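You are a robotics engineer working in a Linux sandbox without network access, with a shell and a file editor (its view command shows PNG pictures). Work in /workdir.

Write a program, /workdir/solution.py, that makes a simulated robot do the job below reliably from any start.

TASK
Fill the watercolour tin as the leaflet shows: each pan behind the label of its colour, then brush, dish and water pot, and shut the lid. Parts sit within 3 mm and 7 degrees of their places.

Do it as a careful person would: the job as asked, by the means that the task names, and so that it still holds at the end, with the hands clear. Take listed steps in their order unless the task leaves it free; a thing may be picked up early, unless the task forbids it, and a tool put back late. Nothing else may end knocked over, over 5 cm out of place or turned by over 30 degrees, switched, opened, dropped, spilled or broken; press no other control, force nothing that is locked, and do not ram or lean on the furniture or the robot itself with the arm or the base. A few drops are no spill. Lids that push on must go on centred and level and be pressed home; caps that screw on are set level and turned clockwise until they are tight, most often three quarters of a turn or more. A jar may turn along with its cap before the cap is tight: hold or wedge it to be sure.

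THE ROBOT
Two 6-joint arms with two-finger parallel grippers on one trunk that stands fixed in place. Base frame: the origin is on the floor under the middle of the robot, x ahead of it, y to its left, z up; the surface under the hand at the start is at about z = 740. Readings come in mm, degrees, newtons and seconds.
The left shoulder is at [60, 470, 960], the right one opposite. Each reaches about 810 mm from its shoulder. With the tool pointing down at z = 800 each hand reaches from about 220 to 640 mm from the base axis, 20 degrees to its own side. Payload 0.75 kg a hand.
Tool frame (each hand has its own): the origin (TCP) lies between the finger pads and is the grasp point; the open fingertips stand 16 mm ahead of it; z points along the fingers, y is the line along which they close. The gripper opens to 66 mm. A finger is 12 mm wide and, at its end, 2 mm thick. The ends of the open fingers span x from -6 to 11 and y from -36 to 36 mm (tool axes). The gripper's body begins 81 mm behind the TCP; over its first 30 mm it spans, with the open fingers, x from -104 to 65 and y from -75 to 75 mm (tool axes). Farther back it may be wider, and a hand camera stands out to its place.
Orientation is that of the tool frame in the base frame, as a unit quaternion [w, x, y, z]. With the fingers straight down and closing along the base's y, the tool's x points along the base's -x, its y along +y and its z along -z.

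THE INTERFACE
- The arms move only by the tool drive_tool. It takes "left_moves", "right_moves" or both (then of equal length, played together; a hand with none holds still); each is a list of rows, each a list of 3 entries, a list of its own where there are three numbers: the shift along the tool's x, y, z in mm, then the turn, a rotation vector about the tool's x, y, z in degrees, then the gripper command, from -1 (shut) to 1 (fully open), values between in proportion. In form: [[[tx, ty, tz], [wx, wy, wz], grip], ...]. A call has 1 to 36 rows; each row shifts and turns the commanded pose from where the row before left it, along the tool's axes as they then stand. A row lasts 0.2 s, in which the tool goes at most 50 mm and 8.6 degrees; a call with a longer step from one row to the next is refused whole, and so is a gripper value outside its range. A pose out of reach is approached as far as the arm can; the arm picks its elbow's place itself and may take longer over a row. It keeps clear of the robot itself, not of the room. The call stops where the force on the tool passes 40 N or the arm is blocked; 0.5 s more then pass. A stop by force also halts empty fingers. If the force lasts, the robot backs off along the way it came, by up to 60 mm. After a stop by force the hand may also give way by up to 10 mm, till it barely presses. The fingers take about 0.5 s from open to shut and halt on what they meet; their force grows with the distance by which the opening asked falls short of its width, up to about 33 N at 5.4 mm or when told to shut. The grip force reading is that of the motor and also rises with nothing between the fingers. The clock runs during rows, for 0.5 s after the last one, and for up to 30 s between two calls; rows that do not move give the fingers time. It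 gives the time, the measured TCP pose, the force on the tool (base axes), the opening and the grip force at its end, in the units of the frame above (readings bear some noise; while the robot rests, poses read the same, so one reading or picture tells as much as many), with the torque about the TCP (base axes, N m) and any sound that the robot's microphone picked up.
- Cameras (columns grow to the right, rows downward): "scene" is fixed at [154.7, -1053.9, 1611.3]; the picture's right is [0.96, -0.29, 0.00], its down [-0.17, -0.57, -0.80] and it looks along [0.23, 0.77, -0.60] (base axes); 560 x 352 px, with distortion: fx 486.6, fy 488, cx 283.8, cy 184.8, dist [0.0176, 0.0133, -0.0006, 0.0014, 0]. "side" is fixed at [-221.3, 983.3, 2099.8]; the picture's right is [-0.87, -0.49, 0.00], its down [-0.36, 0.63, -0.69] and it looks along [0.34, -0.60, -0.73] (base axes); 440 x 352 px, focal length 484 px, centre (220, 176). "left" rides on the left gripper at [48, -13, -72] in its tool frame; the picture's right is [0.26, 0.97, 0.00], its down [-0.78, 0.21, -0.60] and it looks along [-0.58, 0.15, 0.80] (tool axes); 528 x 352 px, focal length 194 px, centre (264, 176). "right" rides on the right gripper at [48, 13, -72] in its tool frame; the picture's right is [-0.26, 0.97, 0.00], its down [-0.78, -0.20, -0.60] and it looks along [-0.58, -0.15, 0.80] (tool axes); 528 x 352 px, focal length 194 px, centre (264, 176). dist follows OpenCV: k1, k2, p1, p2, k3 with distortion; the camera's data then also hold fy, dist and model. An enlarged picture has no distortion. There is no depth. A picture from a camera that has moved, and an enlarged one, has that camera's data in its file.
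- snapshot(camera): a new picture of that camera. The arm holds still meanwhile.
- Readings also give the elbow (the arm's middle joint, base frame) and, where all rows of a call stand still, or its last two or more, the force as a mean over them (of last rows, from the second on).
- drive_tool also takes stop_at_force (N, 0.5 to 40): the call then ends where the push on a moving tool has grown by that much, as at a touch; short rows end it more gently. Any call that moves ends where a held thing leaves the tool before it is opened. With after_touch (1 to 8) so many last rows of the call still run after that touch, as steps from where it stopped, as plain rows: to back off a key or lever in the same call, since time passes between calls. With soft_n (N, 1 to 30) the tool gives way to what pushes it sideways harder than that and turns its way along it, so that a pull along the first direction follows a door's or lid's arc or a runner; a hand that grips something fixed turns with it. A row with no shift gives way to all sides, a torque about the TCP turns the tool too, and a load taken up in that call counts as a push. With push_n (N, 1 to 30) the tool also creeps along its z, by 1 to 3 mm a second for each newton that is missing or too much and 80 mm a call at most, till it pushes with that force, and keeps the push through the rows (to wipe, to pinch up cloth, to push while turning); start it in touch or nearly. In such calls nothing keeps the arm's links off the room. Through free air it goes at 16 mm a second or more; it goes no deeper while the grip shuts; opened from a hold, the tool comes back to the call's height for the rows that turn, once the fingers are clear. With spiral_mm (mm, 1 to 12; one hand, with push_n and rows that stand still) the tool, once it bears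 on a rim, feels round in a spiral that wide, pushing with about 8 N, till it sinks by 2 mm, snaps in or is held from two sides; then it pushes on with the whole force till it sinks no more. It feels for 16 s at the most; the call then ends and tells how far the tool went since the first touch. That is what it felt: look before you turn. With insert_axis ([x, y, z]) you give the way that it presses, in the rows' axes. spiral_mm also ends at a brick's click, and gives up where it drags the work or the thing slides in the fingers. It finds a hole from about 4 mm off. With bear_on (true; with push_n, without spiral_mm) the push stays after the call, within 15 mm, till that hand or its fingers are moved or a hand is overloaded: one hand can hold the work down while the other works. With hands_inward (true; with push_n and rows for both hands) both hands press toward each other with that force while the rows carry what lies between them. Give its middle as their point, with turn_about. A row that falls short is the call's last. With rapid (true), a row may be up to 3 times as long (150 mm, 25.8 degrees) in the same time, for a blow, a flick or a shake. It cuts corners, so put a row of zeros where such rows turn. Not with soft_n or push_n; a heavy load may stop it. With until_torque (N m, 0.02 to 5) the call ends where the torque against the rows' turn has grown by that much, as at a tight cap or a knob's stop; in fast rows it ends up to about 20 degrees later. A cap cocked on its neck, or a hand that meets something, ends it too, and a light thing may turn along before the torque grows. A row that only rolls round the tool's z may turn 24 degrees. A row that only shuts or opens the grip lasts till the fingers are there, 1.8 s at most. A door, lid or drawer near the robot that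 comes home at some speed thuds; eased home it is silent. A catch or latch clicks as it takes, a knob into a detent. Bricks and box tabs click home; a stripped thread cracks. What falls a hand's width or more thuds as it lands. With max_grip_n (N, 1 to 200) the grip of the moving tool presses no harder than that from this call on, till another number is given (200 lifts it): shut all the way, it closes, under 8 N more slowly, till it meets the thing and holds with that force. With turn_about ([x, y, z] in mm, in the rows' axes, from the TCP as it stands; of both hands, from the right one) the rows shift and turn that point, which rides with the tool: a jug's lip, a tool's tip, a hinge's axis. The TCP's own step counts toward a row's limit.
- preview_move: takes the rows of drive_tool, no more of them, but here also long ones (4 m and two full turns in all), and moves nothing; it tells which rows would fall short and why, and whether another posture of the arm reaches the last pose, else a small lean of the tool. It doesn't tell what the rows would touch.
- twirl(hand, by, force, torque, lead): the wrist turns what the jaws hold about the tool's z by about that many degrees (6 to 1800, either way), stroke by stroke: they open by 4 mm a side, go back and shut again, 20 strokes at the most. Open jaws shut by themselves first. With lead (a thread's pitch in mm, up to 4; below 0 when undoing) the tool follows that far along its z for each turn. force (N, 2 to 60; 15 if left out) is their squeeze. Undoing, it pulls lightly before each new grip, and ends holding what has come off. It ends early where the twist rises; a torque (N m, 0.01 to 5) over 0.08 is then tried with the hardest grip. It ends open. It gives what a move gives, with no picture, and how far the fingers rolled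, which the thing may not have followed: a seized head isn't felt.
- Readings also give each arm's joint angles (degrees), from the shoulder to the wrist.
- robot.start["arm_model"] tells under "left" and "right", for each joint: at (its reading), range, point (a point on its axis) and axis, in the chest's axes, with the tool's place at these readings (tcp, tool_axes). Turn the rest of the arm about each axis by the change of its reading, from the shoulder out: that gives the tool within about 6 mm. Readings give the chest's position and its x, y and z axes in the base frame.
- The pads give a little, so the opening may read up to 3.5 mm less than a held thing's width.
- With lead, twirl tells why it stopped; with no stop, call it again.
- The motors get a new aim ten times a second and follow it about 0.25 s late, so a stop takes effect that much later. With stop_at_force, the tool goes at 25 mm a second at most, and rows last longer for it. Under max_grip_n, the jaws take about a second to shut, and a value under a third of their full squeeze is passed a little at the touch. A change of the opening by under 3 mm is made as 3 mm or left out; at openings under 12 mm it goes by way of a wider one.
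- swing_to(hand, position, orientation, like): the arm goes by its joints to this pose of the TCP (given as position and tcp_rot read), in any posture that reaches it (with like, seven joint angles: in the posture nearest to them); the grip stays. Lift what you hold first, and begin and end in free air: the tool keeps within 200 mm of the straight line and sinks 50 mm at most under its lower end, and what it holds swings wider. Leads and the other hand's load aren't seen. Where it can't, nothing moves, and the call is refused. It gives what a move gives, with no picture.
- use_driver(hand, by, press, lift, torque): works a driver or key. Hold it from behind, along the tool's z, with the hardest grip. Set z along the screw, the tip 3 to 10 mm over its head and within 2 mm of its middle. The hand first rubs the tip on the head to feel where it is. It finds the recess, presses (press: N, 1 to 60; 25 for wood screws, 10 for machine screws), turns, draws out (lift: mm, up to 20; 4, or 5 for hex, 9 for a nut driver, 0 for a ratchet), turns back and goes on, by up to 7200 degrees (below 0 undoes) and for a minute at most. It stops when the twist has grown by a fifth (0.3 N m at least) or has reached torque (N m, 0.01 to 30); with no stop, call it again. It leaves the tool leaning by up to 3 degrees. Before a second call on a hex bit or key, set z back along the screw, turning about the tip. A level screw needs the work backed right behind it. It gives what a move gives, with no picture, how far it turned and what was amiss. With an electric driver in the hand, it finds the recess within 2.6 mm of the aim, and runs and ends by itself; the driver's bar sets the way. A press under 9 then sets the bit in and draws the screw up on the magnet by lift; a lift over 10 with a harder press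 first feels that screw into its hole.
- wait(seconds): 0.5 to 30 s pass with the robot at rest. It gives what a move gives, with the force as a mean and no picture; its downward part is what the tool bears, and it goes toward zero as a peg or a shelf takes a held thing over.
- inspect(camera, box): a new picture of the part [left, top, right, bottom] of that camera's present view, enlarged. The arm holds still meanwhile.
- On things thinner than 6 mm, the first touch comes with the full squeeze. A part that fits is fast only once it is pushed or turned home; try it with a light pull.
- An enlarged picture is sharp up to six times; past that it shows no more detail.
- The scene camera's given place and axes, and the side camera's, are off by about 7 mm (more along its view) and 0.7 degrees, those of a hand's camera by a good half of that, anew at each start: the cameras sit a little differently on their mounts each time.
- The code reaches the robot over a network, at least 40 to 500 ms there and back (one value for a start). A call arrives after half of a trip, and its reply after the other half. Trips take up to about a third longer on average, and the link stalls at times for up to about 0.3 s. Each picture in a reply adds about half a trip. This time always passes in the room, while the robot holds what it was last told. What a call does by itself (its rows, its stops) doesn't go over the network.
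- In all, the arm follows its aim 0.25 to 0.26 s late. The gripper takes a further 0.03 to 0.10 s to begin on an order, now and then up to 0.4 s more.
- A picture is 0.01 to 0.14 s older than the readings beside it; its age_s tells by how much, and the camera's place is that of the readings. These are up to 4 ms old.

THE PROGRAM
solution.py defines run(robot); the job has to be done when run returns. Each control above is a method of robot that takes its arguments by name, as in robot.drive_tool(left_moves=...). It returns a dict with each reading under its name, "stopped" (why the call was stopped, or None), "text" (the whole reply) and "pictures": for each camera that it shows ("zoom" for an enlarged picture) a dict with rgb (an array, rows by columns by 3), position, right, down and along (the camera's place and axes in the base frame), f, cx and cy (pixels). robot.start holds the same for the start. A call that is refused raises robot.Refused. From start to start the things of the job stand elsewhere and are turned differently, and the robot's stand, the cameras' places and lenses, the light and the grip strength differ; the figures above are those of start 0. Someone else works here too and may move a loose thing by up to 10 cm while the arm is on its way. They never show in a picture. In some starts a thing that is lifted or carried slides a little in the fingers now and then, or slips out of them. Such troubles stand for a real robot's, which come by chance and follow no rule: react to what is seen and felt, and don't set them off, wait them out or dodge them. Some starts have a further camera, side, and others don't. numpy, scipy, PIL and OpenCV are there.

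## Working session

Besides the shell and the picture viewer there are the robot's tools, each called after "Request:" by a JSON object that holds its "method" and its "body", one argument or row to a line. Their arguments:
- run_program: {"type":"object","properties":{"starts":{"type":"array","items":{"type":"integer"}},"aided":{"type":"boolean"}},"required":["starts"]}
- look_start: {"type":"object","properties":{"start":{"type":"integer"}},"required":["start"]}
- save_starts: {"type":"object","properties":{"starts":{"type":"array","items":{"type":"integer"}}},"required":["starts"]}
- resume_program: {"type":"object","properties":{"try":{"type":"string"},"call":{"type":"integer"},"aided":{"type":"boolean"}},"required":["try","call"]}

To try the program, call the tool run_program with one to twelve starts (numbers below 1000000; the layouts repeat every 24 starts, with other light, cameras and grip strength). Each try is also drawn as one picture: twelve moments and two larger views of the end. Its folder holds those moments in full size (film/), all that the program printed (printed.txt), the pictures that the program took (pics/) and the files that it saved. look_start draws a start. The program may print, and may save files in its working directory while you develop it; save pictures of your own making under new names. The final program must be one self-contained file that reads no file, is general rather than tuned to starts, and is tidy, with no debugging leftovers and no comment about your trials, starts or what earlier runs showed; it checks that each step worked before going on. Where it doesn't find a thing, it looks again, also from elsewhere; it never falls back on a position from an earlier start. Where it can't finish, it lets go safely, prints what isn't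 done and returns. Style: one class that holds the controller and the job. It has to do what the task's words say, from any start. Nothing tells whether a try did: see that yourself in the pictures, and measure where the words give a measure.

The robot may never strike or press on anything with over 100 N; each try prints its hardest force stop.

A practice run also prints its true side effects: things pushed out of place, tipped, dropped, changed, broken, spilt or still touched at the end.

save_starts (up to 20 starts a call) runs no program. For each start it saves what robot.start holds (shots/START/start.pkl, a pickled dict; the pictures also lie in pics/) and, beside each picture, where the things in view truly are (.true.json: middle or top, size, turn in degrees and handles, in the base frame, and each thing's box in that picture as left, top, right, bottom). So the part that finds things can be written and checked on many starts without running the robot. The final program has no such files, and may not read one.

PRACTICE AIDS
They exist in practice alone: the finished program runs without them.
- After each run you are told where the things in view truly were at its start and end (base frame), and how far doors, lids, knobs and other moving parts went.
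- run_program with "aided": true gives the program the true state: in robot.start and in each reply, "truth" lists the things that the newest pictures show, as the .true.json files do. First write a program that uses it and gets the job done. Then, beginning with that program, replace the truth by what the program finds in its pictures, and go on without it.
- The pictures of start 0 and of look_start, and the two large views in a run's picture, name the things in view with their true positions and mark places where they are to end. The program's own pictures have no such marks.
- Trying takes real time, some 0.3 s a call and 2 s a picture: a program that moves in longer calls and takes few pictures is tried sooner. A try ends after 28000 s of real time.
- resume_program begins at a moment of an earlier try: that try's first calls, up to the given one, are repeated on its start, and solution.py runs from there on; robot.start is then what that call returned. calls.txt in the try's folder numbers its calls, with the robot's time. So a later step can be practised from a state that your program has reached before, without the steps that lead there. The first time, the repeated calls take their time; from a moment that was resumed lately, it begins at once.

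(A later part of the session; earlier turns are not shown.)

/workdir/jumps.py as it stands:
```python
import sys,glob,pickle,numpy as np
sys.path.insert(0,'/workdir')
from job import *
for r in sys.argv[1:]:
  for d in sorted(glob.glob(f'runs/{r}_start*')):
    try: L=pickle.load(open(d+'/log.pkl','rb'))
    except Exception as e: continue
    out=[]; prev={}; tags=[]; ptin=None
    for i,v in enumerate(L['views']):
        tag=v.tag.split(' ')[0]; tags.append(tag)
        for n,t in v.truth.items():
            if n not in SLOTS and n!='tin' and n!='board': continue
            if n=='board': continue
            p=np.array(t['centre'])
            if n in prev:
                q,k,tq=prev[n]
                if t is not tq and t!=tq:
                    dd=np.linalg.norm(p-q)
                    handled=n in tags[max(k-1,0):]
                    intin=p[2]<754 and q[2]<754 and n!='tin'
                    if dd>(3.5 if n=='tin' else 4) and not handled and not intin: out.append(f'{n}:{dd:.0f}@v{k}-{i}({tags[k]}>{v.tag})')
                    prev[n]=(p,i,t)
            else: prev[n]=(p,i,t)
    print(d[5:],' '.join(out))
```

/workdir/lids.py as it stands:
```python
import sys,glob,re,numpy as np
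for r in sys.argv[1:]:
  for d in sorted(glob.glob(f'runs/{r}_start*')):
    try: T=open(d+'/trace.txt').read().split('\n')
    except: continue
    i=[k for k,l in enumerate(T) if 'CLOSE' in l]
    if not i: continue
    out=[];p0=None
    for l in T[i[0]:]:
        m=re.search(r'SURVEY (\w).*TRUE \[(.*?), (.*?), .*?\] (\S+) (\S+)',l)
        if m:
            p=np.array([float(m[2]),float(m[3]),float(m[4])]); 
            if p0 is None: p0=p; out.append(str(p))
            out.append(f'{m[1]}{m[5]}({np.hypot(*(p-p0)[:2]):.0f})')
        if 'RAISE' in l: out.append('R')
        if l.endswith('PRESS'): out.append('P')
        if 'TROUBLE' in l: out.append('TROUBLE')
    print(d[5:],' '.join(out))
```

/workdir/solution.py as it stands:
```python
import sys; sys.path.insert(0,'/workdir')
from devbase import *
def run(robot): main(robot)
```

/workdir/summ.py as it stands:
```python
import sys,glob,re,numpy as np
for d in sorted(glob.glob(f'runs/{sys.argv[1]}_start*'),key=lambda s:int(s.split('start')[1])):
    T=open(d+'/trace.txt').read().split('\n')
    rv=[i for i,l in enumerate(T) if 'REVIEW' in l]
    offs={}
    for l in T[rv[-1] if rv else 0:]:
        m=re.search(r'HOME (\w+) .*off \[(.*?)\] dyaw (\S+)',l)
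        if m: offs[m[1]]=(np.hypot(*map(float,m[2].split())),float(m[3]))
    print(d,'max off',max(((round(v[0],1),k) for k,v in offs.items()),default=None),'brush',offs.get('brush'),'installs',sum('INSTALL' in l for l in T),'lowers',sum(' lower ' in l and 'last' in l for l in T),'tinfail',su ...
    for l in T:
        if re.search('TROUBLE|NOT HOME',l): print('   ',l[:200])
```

```bash
cd /workdir; python summ.py 063; python lids.py 063; python jumps.py 063; grep -H "DRAW\|TIGHT" runs/063*/trace.txt | cut -c1-150
```

```text
runs/063_start20 max off (np.float64(2.0), 'pot') brush (np.float64(0.8246211251235321), 0.0) installs 19 lowers 33 tinfail 1
    [455 v131 675s]  NOT HOME brush [1.9 0.5 0.6] [ 0.  -0.2 -0.1] TRUE [507.0, 11.0, 753.0] tilt 90 off [2.3 1.4] dyaw -13.0 tin [478.0, -62.0] -69.0
    [457 v132 677s]  NOT HOME brush [2.  0.5 0.6] [ 0.  -0.1 -0. ] TRUE [507.0, 11.0, 753.0] tilt 90 off [2.3 1.4] dyaw -13.0 tin [478.0, -62.0] -69.0
runs/063_start21 max off (np.float64(1.6), 'brush') brush (np.float64(1.61245154965971), 1.0) installs 17 lowers 34 tinfail 0
runs/063_start44 max off (np.float64(1.2), 'purple') brush (np.float64(0.9433981132056605), 0.0) installs 18 lowers 31 tinfail 0
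    [147 v45 313s] TROUBLE it is not where it was 39.9
runs/063_start45 max off (np.float64(1.9), 'purple') brush (np.float64(1.6552945357246849), 0.0) installs 18 lowers 32 tinfail 1
runs/063_start46 max off (np.float64(1.9), 'pot') brush (np.float64(0.7810249675906654), 1.0) installs 18 lowers 35 tinfail 1
    [114 v37 190s]  NOT HOME teal False TRUE [438.0, 75.0, 755.0] tilt 9 off [8.7 0.7] dyaw 1.0 tin [442.0, 33.0] -86.0
    [120 v40 200s]  NOT HOME teal False TRUE [438.0, 75.0, 755.0] tilt 9 off [8.7 0.7] dyaw 1.0 tin [442.0, 33.0] -86.0
    [152 v50 242s]  NOT HOME teal [1.9 0.5 3.3] [ 0.3 -8.7  0.8] TRUE [438.0, 81.0, 754.0] tilt 8 off [2.7 0.2] dyaw 1.0 tin [443.0, 33.0] -86.0
    [156 v52 248s]  NOT HOME teal [1.9 0.5 3.3] [ 0.1 -8.2  1.1] TRUE [438.0, 81.0, 754.0] tilt 8 off [2.7 0.2] dyaw 1.0 tin [443.0, 33.0] -86.0
runs/063_start47 max off (np.float64(1.7), 'purple') brush (np.float64(0.9219544457292886), 0.0) installs 17 lowers 29 tinfail 0
    [346 v104 599s] TROUBLE it is not where it was 40.0
runs/063_start68 max off (np.float64(1.3), 'blue') brush (np.float64(0.3605551275463989), 0.0) installs 19 lowers 33 tinfail 0
    [214 v64 406s] TROUBLE it is not where it was 39.8
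    [461 v131 833s] TROUBLE it is not properly in the fingers 0.0
runs/063_start69 max off (np.float64(1.6), 'brush') brush (np.float64(1.5524174696260025), 0.0) installs 19 lowers 32 tinfail 0
    [175 v54 386s] TROUBLE it is not where it was 40.0
runs/063_start70 max off (np.float64(1.7), 'brown') brush (np.float64(1.6492422502470643), 0.0) installs 16 lowers 30 tinfail 0
    [427 v120 814s]  NOT HOME brush [2.  0.4 0.6] [ 0.  -0.3 -0.2] TRUE [492.0, 95.0, 753.0] tilt 90 off [2.6 0.3] dyaw 0.0 tin [444.0, 34.0] -86.0
    [429 v121 818s]  NOT HOME brush [2.  0.4 0.7] [ 0.  -0.2 -0.1] TRUE [492.0, 95.0, 753.0] tilt 90 off [2.6 0.3] dyaw 0.0 tin [444.0, 34.0] -86.0
runs/063_start270 max off (np.float64(1.6), 'pot') brush (np.float64(0.6403124237432849), 1.0) installs 18 lowers 31 tinfail 0
runs/063_start274 max off (np.float64(1.9), 'pot') brush (np.float64(1.4866068747318504), 1.0) installs 18 lowers 30 tinfail 0
    [413 v122 608s] TROUBLE it is not where it was 23.9
runs/063_start280 max off (np.float64(1.7), 'yellow') brush (np.float64(1.6643316977093237), 2.0) installs 16 lowers 30 tinfail 0
063_start20 [479. -61. -70.] l135.0(0) R l68.7(0) P l-0.0(1)
063_start21 [493.   9. -85.] l135.0(0) R l65.1(0) P l-0.0(0)
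063_start270 [ 488.    1. -106.] l135.0(0) R r135.0(0) r66.8(0) P r-0.0(0)
063_start274 [510.  -9. -86.] l135.0(0) R l66.7(1) P l-0.0(1)
063_start280 [455.   3. -75.] l135.0(0) R l65.3(0) P l-0.0(0)
063_start44 [477. -69. -67.] l135.0(0) R l68.4(1) P l-0.0(1) P r-0.0(0)
063_start45 [501.  -3. -86.] l135.0(0) R l66.9(0) P l-0.0(0)
063_start46 [446.  34. -86.] l135.0(0) R l66.0(0) P l-0.0(0)
063_start47 [ 381. -116.  -85.] r135.0(0) R l135.0(0) l67.0(0) P r-0.0(0)
063_start68 [480. -60. -69.] l135.0(0) R l67.3(0) P l-0.0(0) P r-0.0(0)
063_start69 [499.  -6. -86.] l135.0(0) R l66.5(1) P l-0.0(1)
063_start70 [445.  35. -86.] l135.0(0) R l66.2(0) P l-0.0(1)
063_start20 tin:40@v0-19(cal>draw look_from_above)
063_start21 tin:37@v0-19(cal>draw look_from_above) tin:9@v117-119(purple>draw look_from_above)
063_start270 
063_start274 
063_start280 tin:36@v0-27(cal>draw look_from_above)
063_start44 tin:46@v0-19(cal>draw look_from_above)
063_start45 tin:40@v0-19(cal>draw look_from_above)
063_start46 tin:38@v0-19(cal>draw look_from_above)
063_start47 
063_start68 tin:39@v0-19(cal>draw look_from_above)
063_start69 tin:41@v0-19(cal>draw look_from_above)
063_start70 tin:37@v0-19(cal>draw look_from_above)
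runs/063_start20/trace.txt:[40 v17 85s] DRAW 42 [523.2 -57.8 750.3] -68.6 [517.0, -57.0, 747.0]
runs/063_start21/trace.txt:[40 v17 91s] DRAW 42 [537.5  -5.6 751.5] -85.7 [535.0, -1.0, 747.0]
runs/063_start21/trace.txt:[412 v117 661s] DRAW 14 [506.9  -0.4 750. ] -85.0 [501.0, 5.0, 747.0]
runs/063_start280/trace.txt:[70 v25 148s] DRAW 42 [499.5   3.  749.3] -73.3 [489.0, 6.0, 747.0]
runs/063_start44/trace.txt:[40 v17 104s] DRAW 42 [522.2 -56.7 750.4] -69.0 [517.0, -57.0, 747.0]
runs/063_start45/trace.txt:[40 v17 87s] DRAW 42 [538.3  -5.6 751.8] -85.4 [535.0, -1.0, 747.0]
runs/063_start46/trace.txt:[40 v17 85s] DRAW 42 [487.6  31.  750.5] -85.4 [480.0, 30.0, 747.0]
runs/063_start68/trace.txt:[40 v17 96s] DRAW 42 [524.9 -56.3 750.3] -67.9 [517.0, -57.0, 747.0]
runs/063_start69/trace.txt:[40 v17 104s] DRAW 42 [537.2  -5.2 751.9] -85.7 [535.0, -1.0, 747.0]
runs/063_start70/trace.txt:[40 v17 104s] DRAW 42 [487.5  31.6 750.2] -85.9 [480.0, 30.0, 747.0]
```

```bash
cd /workdir; ls; wc -l job.py solution.py; diff job.py dev/job_v18.py && echo same; ls runs | tail -20
```

```text
__pycache__
an1.py
an2.py
an3.py
bfit2.pkl
bfit2.py
bfit3.py
bfit4.py
brush.py
brushev.py
brushfit.py
brushfit2.py
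bx.py
calls.py
cams.py
colev.py
colev2.py
colpot.py
colseat.pkl
colseat.py
colseat2.py
colseat3.py
d148.py
det.py
det2.py
dev
devbase.py
devrun.py
drops.py
dry.py
dz.py
e1.py
ed.py
fing0.py
fing1.py
fing2.py
forkreach.py
forksim.py
holdan.py
hv.py
ins.py
job.py
jumps.py
lagan.py
lagan2.py
ld.py
lib.py
lids.py
mkdata.py
mkseat.py
mkseat2.py
mktilt.py
model0.py
model1.py
mont.py
pan0.py
pan1.py
pics
plot.py
reach.py
replan.py
runs
s0.txt
s1.txt
scale.py
scanev.py
seat.pkl
seat1.pkl
seat1.py
seat2.py
seat3.pkl
seat3.py
seat4.py
shots
show.py
sim1.py
slides5.py
slips.py
slips2.py
slips3.py
slips4.py
solution.py
start0
stress.py
summ.py
t1.py
t2.py
t3.py
t4.py
t5.py
t6.py
t7.py
t_lid.py
tab.py
tilt.pkl
tilt1.py
tilt2.py
tin0.py
tinall.py
tinan.py
tindata.pkl
tinre.py
top.py
up1.py
up2.py
v1.py
v2.py
v3.py
v4.py
v5.py
vis.py
zoom.py
 1448 job.py
    3 solution.py
 1451 total
same
059_start317
059_start318
059_start319
060_start20
060_start21
061_start20
061_start21
062_start20
063_start20
063_start21
063_start270
063_start274
063_start280
063_start44
063_start45
063_start46
063_start47
063_start68
063_start69
063_start70
```

```bash
cd /workdir; sed -n 1,420p job.py
```

```text
"""Fills the watercolour tin with its ten pans, brush, dish and water pot, and shuts the lid.

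Poses are 4 x 4 matrices in mm and degrees. A hand's frame lies between its fingertips, a part's in the middle
of its top, and the tin's in the middle of its insert, with x along the rows and y toward the hinge.
An edge model is an array of rows: a point, the edge's direction there, and the direction to its brighter side.
"""
from itertools import product
from types import SimpleNamespace

import cv2
import numpy as np
from numpy.linalg import inv, norm
from scipy.optimize import least_squares, linear_sum_assignment
from scipy.spatial.transform import Rotation


def turn(vector):
    return Rotation.from_rotvec(np.radians(vector)).as_matrix()


def turn_of(matrix):
    return np.degrees(Rotation.from_matrix(matrix[:3, :3]).as_rotvec())


def frame(place=(0, 0, 0), rotation=None):
    pose = np.eye(4)
    pose[:3, 3] = place
    if rotation is not None:
        pose[:3, :3] = rotation
    return pose


def frames(vectors):
    """Poses from rows of three turns and three shifts."""
    poses = np.tile(np.eye(4), (len(vectors), 1, 1))
    poses[:, :3, :3], poses[:, :3, 3] = turn(vectors[:, :3]), vectors[:, 3:]
    return poses


def level(place, yaw):
    return frame(place, turn([0, 0, yaw]))


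def yaw_of(pose):
    return np.degrees(np.arctan2(pose[1, 0], pose[0, 0]))


def tilt_of(pose):
    return np.degrees(np.arccos(min(abs(pose[2, 2]), 1)))


def raised(pose, height):
    return frame([0, 0, height]) @ pose


def carry(pose, points):
    return np.asarray(points, float) @ pose[:3, :3].T + pose[:3, 3]


def carry_edges(pose, edges):
    return np.hstack([carry(pose, edges[:, :3]), edges[:, 3:6] @ pose[:3, :3].T, edges[:, 6:] @ pose[:3, :3].T])


def gap(a, b):
    return norm(a[:3, 3] - b[:3, 3]), norm(turn_of(inv(a) @ b))


def blend(a, b, share):
    return frame(a[:3, 3] + share * (b[:3, 3] - a[:3, 3]), a[:3, :3] @ turn(share * turn_of(inv(a) @ b)))


def between(a, b, step, angle=8.):
    count = int(max(np.array(gap(a, b)) / [step, angle])) + 1
    return [blend(a, b, (k + 1) / count) for k in range(count)]


def pointing_down(yaw, lean=0, roll=0):
    """A hand's rotation; it leans toward the side of its camera and rolls toward a finger."""
    return turn([0, 0, yaw]) @ turn([roll, 0, 0]) @ np.diag([-1., 1, -1]) @ turn([0, -lean, 0])


def lattice(xs, ys, zs):
    return np.array(list(product(xs, ys, zs)), float)


def corners(length, width, height):
    return lattice((-length / 2, length / 2), (-width / 2, width / 2), (0, -height))


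def distance_to_box(points, pose, size):
    beyond = np.abs(carry(inv(pose), points) + [0, 0, size[2] / 2]) - np.array(size) / 2
    return (norm(beyond.clip(0), axis=1) + beyond.max(1).clip(None, 0)).min()


def line(a, b, bright, count, margin=.1):
    a, b = np.array(a, float), np.array(b, float)
    points = a + np.linspace(margin, 1 - margin, count)[:, None] * (b - a)
    return np.hstack([points, np.tile(np.r_[(b - a) / norm(b - a), bright], (count, 1))])


def rectangle(x, y, length, width, out, counts=(10, 6), margin=.12):
    a, b = length / 2, width / 2
    return np.vstack([edge for s in (-1, 1) for edge in (
        line([x - a, y + s * b, 0], [x + a, y + s * b, 0], [0, s * out, 0], counts[0], margin),
        line([x + s * a, y - b, 0], [x + s * a, y + b, 0], [s * out, 0, 0], counts[1], 1.4 * margin))])


def circle(x, y, radius, count=36):
    a = np.arange(count) * 2 * np.pi / count
    c, s, zero = np.cos(a), np.sin(a), 0 * a
    return np.c_[x + radius * c, y + radius * s, zero, -s, c, zero, c, s, zero]


def wall_edges(eye):
    edges = rectangle(0, 0, 258.6, 154.6, -1, (50, 40), .03)
    slant = ((eye - edges[:, :3]) * edges[:, 6:]).sum(1) / eye[2]
    edges[slant < 0, 2] = 3.7
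    return edges[slant < 1]


def pot_edges(eye):
    edges = circle(0, 0, 16, 96)
    edges[edges[:, 6:8] @ eye[:2] > 16, 2] = -5
    return edges


def brush_edges(eye):
    """The outline of the barrel, which shows a pixel too small, and the two ends of the ferrule."""
    around = np.arctan2(eye[1], eye[2] + 6)
    edges = []
    for s in (-1, 1):
        out = np.array([0, s * np.cos(around), -s * np.sin(around)])
        edges.append(line(6 * out + [-60, 0, -6], 6 * out + [36, 0, -6], out, 40, .06))
    for x, radius, bright, count in ((-60.5, 5.2, -1, 20), (35.8, 5.1, 1, 14), (46.4, 2.85, -1, 30)):
        a = around + np.linspace(-.9, .9, count) + np.pi * (eye[0] < x < 0)
        c, s, zero = np.cos(a), np.sin(a), 0 * a
        edges.append(np.c_[zero + x, radius * s, radius * c - 6, zero, c, -s, zero + bright, zero, zero])
    edges = np.vstack(edges)
    edges[:100, :3] -= edges[:100, 6:] * norm(edges[:100, :3] - eye, axis=1)[:, None] / 310
    return edges


def face_edges(eye):
    """The balloons on the lid and its outline, in the frame of its hinge, without the front with the catch."""
    edges = [carry_edges(frame([x, y, FACE]), circle(0, 0, 14, 16) * [1, 1.15, 1, 1, 1, 1, -1, -1, 1])
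             for x, y in BALLOONS]
    for height, out in ((FACE, 1), (2, -1)):
        ring = carry_edges(frame([0, -79.5, height]), rectangle(0, 0, 260.4, 156.6, 1, (30, 30), .05))
        sight, ring[:, 8] = eye - ring[:, :3], out
        outline = ((sight * ring[:, 6:])[:, :2].sum(1) > 0) != (sight[:, 2] * out > 0)
        edges.append(ring[outline & (ring[:, 7] >= 0)])
    return np.vstack(edges)


def sample(image, pixels):
    flat = (pixels.reshape(-1, 2) - .5).astype('f4')
    padded = np.concatenate([flat, np.zeros((4096 - len(flat) % 4096, 2), 'f4')]).reshape(-1, 4096, 2)
    values = cv2.remap(image, padded, None, cv2.INTER_LINEAR, borderValue=(np.nan,) * 4)
    return values.reshape((-1,) + image.shape[2:])[:len(flat)].reshape(pixels.shape[:-1] + image.shape[2:])


def chroma(rgb):
    log = np.log(np.asarray(rgb, 'f4') + 15)
    return np.stack([log[..., 0] - log[..., 1], log[..., 2] - (log[..., 0] + log[..., 1]) / 2], -1)


def colour_misfit(seen, part):
    """How badly a part's paint explains a seen colour, allowing for shade and, but for the matt pot, bluish glare."""
    light, glare = np.meshgrid(np.geomspace(.2, 3, 40), np.linspace(0, part.kind is not POT, 50) ** 2.5)
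    paint = (np.array(part.paint) / 255) ** 2.2
    shown = 255 * (light[..., None] * paint + glare[..., None] * [.88, 1, 1.13]) ** (1 / 2.2)
    return (norm(shown - seen, axis=2) + 18 * glare + 8 * np.abs(np.log(light))).min()


TABLE, BOARD, INSERT, TRAVEL, OVER_LID = 740., 749., 750.3, 790., 940.
REACH, RESERVE = 585., 6.
LEANS = (0, 8, 15, 20, 25, 30, 35, 40)
TIPS = frame([3.9, 0, 14.4])
JOINTS = [0, 1, 3, 4, 5, 6]
FINGER = np.array([[x, y, -z] for z, y, back, front in (
    (-1.6, 0, -5, 5), (-1.6, 2, -5, 5), (7, 5, -7, 6), (14, 8, -10, 8), (25, 13, -15, 10), (45, 23, -24, 14))
    for x in (back, 0, front)], float)
FINGER_BLOCKS = (((5, 0, 0), (-5, 0, 0), (5, 2, 0), (14, 23, -45), (14, 0, -45), (-24, 3, -50), (-24, 30, -50)),
                 [*lattice((-120, 6), (10, 58), (-52, -70)), (6, 18, -40), (6, 56, -40)])
BODY = np.vstack([lattice((-32, 0, 32), range(-75, 76, 15), (-95, -125)),
                  lattice(range(-104, -32, 15), range(-40, 41, 20), (-95, -125)),
                  lattice((35, 50, 65), range(-30, 31, 15), (-80, -110))])

COLOURS = dict(blue=(31, 62, 152), teal=(16, 130, 126), green=(52, 130, 46), brown=(82, 49, 28), white=(190, 192, 192),
               yellow=(178, 152, 10), orange=(184, 81, 14), red=(148, 29, 33), pink=(177, 88, 126),
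               purple=(89, 47, 131))
WELLS = {name: ((i % 5 - 2) * 50.9, (-1.8, -46.8)[i // 5]) for i, name in enumerate(COLOURS)}
SLOTS = dict(WELLS, brush=(-60.1, 51.8), dish=(42.1, 51.8), pot=(99.2, 51.8))
TIN_EDGES = np.vstack([rectangle(x, y, 48.2, 29.2, 1) for x, y in WELLS.values()]
                      + [rectangle(x, y - 22.57, 45.7, 10.87, 1, (10, 2), .2)
                         for name, (x, y) in WELLS.items() if name != 'white']
                      + [rectangle(*SLOTS['brush'], 122.6, 12.9, 1, (20, 3), .15),
                         rectangle(*SLOTS['dish'], 45.2, 35.3, 1, margin=.2), circle(*SLOTS['pot'], 16.5)])
TIN_PAINT = np.array(
    [[x + dx, y - 22.57 + dy, 0, *COLOURS[name]] for name, (x, y) in WELLS.items()
     for dx in (-19, -14, 14, 19) for dy in (-3, 3)]
    + [[x + dx, y + dy, 0, 200, 200, 200] for x, y in WELLS.values()
       for dx, dy in ((-14, -15.5), (14, -15.5), (25.4, -22.5), (25.4, 0))]
    + [[x, y, 0, 200, 200, 200] for x in range(-120, 121, 20) for y in (20, 30, 72)], float)
TIN_WALLS = ([(frame([0, y, 3.7]), (264, 3, 14)) for y in (-78, 78)]
             + [(frame([x, 0, 3.7]), (3, 159, 14)) for x in (-130.5, 130.5)])
HINGE, FACE = (0, 79, 3.7), 16
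LID_OPEN, LID_RAISED, LID_SIZE = 135, 66, (264, 166, 17.5)
BALLOONS = {(-73.4, -48.2): (200, 62, 72), (-36.7, -56): (230, 115, 65), (0, -48.2): (215, 185, 50),
            (36.7, -56): (50, 145, 150), (73.4, -48.2): (215, 105, 155)}
LID_PAINT = np.array(
    [[x + dx, y + dy, FACE, *paint] for (x, y), paint in BALLOONS.items() for dx in (-5, 5) for dy in (-7, 7)]
    + [[x, y, FACE, 75, 65, 72] for x in range(-110, 111, 44) for y in (-135, -100, -17)])
FORKS = ((105, 60, 8), (80, 60, 8), (105, 48, 8), (105, 60, -10), (105, 48, -10), (80, 60, 20), (60, 60, 20),
         (60, 60, 28), (105, 40, -20))
RIM = rectangle(0, 0, 47.35, 28.2, -1, (20, 12)), rectangle(0, 0, 44.9, 25.75, 1, (20, 12))
HALF_TURNS = [level((0, 0, 0), yaw) for yaw in (0, 180)]
QUARTER_TURNS = [level((0, 0, 0), yaw) for yaw in (0, 180, 90, 270)]
ALL_TURNS = [level((0, 0, 0), yaw) for yaw in range(0, 360, 30)]
SLANTS = [side @ frame(rotation=turn([0, 18, 0])) @ inv(side) for side in QUARTER_TURNS]
ROLLS = [frame([0, 0, -6], turn([roll, 0, 0])) @ frame([0, 0, 6]) for roll in (0, 10, -10, 20, -20, 30, -30)]

# top: usual height when loose; seat: height of the top over the insert when home; grip: where the fingertips go;
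# sides: the ways it can be taken; alike: the turns that leave it looking the same; patch: where its colour shows.
PAN = SimpleNamespace(
    size=(47, 28, 14), top=BOARD + 12, seat=7.7, grip=(0, 0, -7.5), alike=HALF_TURNS, period=180,
    sides=QUARTER_TURNS + [frame([x, 0, 0]) @ side for x in (-10, 10) for side in HALF_TURNS],
    free=np.ones(6), edges=lambda eye: np.vstack(RIM), tone=lambda rgb: rgb.min(2),
    patch=lattice(range(-16, 17, 4), (-8, 0, 8), (-1,)))
PALE_PAN = SimpleNamespace(**dict(vars(PAN), edges=lambda eye: RIM[0]))
DISH = SimpleNamespace(
    size=(44, 34.4, 15), top=BOARD + 13, seat=7, grip=(0, 0, -7.5), sides=QUARTER_TURNS, alike=HALF_TURNS,
    period=180, free=np.ones(6), edges=lambda eye: rectangle(0, 0, 44.3, 34.5, -1, (28, 20), .15),
    tone=lambda rgb: (rgb @ [-.7, 0, 1] + 60).clip(0), patch=lattice(range(-18, 19, 4), (-13, 0, 13), (0,)))
POT = SimpleNamespace(
    size=(32, 32, 19), top=BOARD + 17, seat=12.2, grip=(0, 0, -8), sides=ALL_TURNS, alike=ALL_TURNS, period=1,
    free=np.array([1, 1, 0, 1, 1, 1]), edges=pot_edges, tone=lambda rgb: rgb.max(2),
    patch=lattice(range(-9, 10, 3), (-9, 0, 9), (0,)))
BRUSH = SimpleNamespace(
    size=(120, 12, 12), top=BOARD + 16, seat=8.7, grip=(-4, 0, -8), alike=ROLLS, period=360, edges=brush_edges,
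    sides=[roll @ level([-7, 0, 0], yaw) for roll in ROLLS[:5] for yaw in (0, 180)],
    free=np.array([0, 1, 1, 1, 1, 1]), tone=lambda rgb: 150 * (rgb[..., 1] + 8.) / (rgb[..., 0] + 8.),
    patch=lattice(range(-50, 31, 8), (-2, 0, 2), (-1,)))
REVERSED = level([-24.6, 0, 0], 180)
# In the leaflet's order: the back row, the front row, then the rest.
PARTS = ([(name, PAN, paint) for name, paint in COLOURS.items()]
         + [('brush', BRUSH, (100, 42, 48)), ('dish', DISH, (76, 105, 125)), ('pot', POT, (62, 66, 70))])


class Trouble(Exception):
    """A step did not work out."""


class Job:
    def __init__(self, robot):
        self.robot = robot
        self.random = np.random.default_rng(0)
        self.arms = [self.make_arm(name, side) for name, side in (('left', 1), ('right', -1))]
        self.arm = self.arms[1]
        self.tin = level([450, -30, INSERT], -90)
        self.surveyed = self.mat = None
        self.drawn_to = np.eye(4)
        self.lid_angle = LID_OPEN
        self.ready = self.full = self.pressed = self.shut = False
        self.parts = [SimpleNamespace(name=name, kind=kind, paint=paint, slot=frame([*SLOTS[name], kind.seat]),
                                      pose=None, colour=None, last=None, rest=None, misses=[], blocked=[], seated=False,
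                                      astray=False, in_tin=False, relays=0, tries=0)
                      for name, kind, paint in PARTS]

    # Kinematics

    def make_arm(self, name, side):
        start = self.robot.start
        model, chest = start['arm_model'][name], np.array(start['chest position'])
        axes = np.array(model['axis'])[JOINTS]
        arm = SimpleNamespace(
            name=name, side=side, axes=axes / norm(axes, axis=1)[:, None],
            points=np.array(model['point'])[JOINTS] + chest, zero=np.array(model['at'])[JOINTS],
            limits=np.array(model['range'])[JOINTS],
            home=frame(model['tcp'] + chest, Rotation.from_matrix(np.array(model['tool_axes']).T).as_matrix()),
            base=np.eye(4), offset=np.zeros(6), white=np.full(3, 200.), grip=1., part=None, hold=None, parked=False,
            lag=np.array([[.1, 1., .85, .12, .2, .2], [-.1, -.3, -.15, -.12, -.2, -.2]]))
        self.read(arm, start)
        picture = start['pictures'][name]
        axes = Rotation.from_matrix(np.c_[picture['right'], picture['down'], picture['along']]).as_matrix()
        arm.eye = inv(arm.tool @ TIPS) @ frame(picture['position'], axes)
        return arm

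    @staticmethod
    def forward(arm, joints):
        pose, columns = np.eye(4), []
        for axis, point, spin in zip(arm.axes, arm.points, turn(arm.axes * (joints - arm.zero)[:, None])):
            columns.append((pose[:3, :3] @ axis, carry(pose, point)))
            pose = pose @ frame(point - spin @ point, spin)
        pose = pose @ arm.home
        axes, points = np.array(columns).transpose(1, 0, 2)
        return pose, np.vstack([np.radians(np.cross(axes, pose[:3, 3] - points)).T, axes.T])

    def inverse(self, arm, tool, joints):
        for _ in range(40):
            pose, jacobian = self.forward(arm, joints)
            error = np.r_[tool[:3, 3] - pose[:3, 3], turn_of(tool @ inv(pose))]
            if norm(error) < .003:
                return joints
            step = np.linalg.solve(jacobian.T @ jacobian + 1e-3 * np.eye(6), jacobian.T @ error)
            joints = joints + step * min(1, 20 / np.abs(step).max())
        raise Trouble('a pose is out of reach')

    def hand(self, arm, joints=None):
        """Where the fingertips truly are at these joint readings."""
        return arm.base @ self.forward(arm, (arm.joints if joints is None else joints) + arm.offset)[0] @ TIPS

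    def joints_for(self, arm, hand, near=None):
        if near is None:
            towards = hand[:3, 3] - arm.points[1]
            waist = -arm.side * np.degrees(np.arctan2(towards[1], towards[0]))
            near = np.array([waist, 25, 70, 0, 75, (arm.side * yaw_of(hand) + waist) % 360 - 180])
        return self.inverse(arm, inv(arm.base) @ hand @ inv(TIPS), near + arm.offset) - arm.offset

    @staticmethod
    def wrist(arm, hand):
        """From the shoulder to the wrist."""
        return carry(hand, [0, 0, -200] - TIPS[:3, 3]) - carry(arm.base, arm.points[1])

    def reaches(self, arm, hand, limit=REACH, margin=10):
        if not 260 < norm(self.wrist(arm, hand)) < limit:
            return False
        try:
            joints = self.joints_for(arm, hand)
        except Trouble:
            return False
        return joints[4] > 12 and min((joints - arm.limits[:, 0]).min(), (arm.limits[:, 1] - joints).min()) > margin

    def within_reach(self, arm, hand):
        wrist = self.wrist(arm, hand)
        share = np.sqrt(max((REACH + 8) ** 2 - wrist[2] ** 2, 0)) / norm(wrist[:2])
        return frame([*(wrist[:2] * min(share - 1, 0)), 0]) @ hand

    # Moving

    def read(self, arm, reply):
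        arm.tool = frame(reply[arm.name + '_position'],
                         Rotation.from_quat(np.roll(reply[arm.name + '_tcp_rot'], -1)).as_matrix())
        arm.joints = self.inverse(arm, arm.tool, np.array(reply[arm.name + '_joint angles'])[JOINTS])
        arm.opening = reply[arm.name + '_opening']

    def anchor(self, arm):
        """Sets the commanded pose, which is not reported, to a known one."""
        quaternion = np.roll(Rotation.from_matrix(arm.tool[:3, :3]).as_quat(), 1)
        arm.command = arm.tool
        try:
            self.read(arm, self.robot.swing_to(hand=arm.name, position=arm.tool[:3, 3].tolist(),
                                               orientation=quaternion.tolist(),
                                               like=np.insert(arm.joints, 2, 0).tolist()))
        except self.robot.Refused:
            self.read(arm, self.robot.wait(seconds=.5))

    def drive(self, arm, commands, rest=0):
        rows = []
        for command in commands:
            for pose in between(arm.command, command, 49, 8.5):
                step = inv(arm.command) @ pose
                rows.append([step[:3, 3].round(1).tolist(), turn_of(step).round(2).tolist(), arm.grip])
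                arm.command = arm.command @ frame(rows[-1][0], turn(rows[-1][1]))
        rows += [[[0, 0, 0], [0, 0, 0], arm.grip]] * rest
        for first in range(0, len(rows), 36):
            reply = self.robot.drive_tool(**{arm.name + '_moves': rows[first:first + 36]})
            self.read(arm, reply)
            if reply['stopped']:
                raise Trouble('the %s arm was stopped: %s' % (arm.name, reply['stopped']))

    def aim(self, arm, joints, way):
        """The command that brings the joints there against sag and friction, moving each the given way."""
        wrist = self.wrist(arm, self.hand(arm, joints))
        backward, forward = arm.lag + np.outer([.0029, .0013], [0, norm(wrist[:2]), 0, 0, 0, 0])
        return self.forward(arm, joints - (backward + forward) / 2 - way * (forward - backward) / 2)[0]

    def move(self, arm, *goals, step=35.):
        pose, joints, commands = self.hand(arm), arm.joints, []
        for goal in goals:
            for pose in between(pose, goal, step):
                wanted = self.joints_for(arm, pose, joints)
                way, joints = np.clip((wanted - joints) / .2, -1, 1), wanted
                commands.append(self.aim(arm, joints, way))
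        self.drive(arm, commands + [commands[-1], self.aim(arm, joints, 0)])
        if gap(self.hand(arm), pose)[0] > 25:
            raise Trouble('the %s arm did not arrive' % arm.name)

    def ease(self, arm, goal, learn=.3, brief=False):
        """A short, exact move that ends slowly, or a brief one that keeps up its push. Returns its miss."""
        joints = self.joints_for(arm, goal, arm.joints)
        way = np.clip((joints - arm.joints) / .04, -1, 1)
        start, end = arm.command, self.aim(arm, joints, way)
        count = 7 + int(gap(start, end)[0] / 15)
        shares = 1 - (1 - np.arange(1, count + 2).clip(0, count) / count) ** 2.5
        self.drive(arm, between(start, end, 6) if brief else
                   [blend(start, end, share) for share in shares] + [self.aim(arm, joints, 0)])
        moved = np.flatnonzero(np.abs(way) == 1)
        arm.lag[(way[moved] > 0).astype(int), moved] += learn * (arm.joints - joints)[moved].clip(-.6, .6)
        return (self.hand(arm) - goal)[:3, 3]

    def lower(self, arm, goal, clear, last):
        """Steers the hand down to a last height over a pose, or till it meets something, which it cannot above clear.
        Returns the height left."""
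        for _ in range(3):
            aim = height = (self.hand(arm) - goal)[2, 3]
            while height > last + .8 and height - aim < 4:
                aim = min(aim, height) - min(height - last, 2.5)
                height = aim + self.ease(arm, raised(goal, aim), .35 * (aim > clear), brief=True)[2]
            if height > last - 1:
                break
            self.ease(arm, raised(goal, last + .5))
        self.drive(arm, [self.aim(arm, arm.joints, 0)])
        return height

    def set_opening(self, arm, opening, rest=3):
        arm.grip = float(np.clip(opening / 33 - 1, -1, 1))
        self.drive(arm, [], rest)

    def hinge(self, angle):
```

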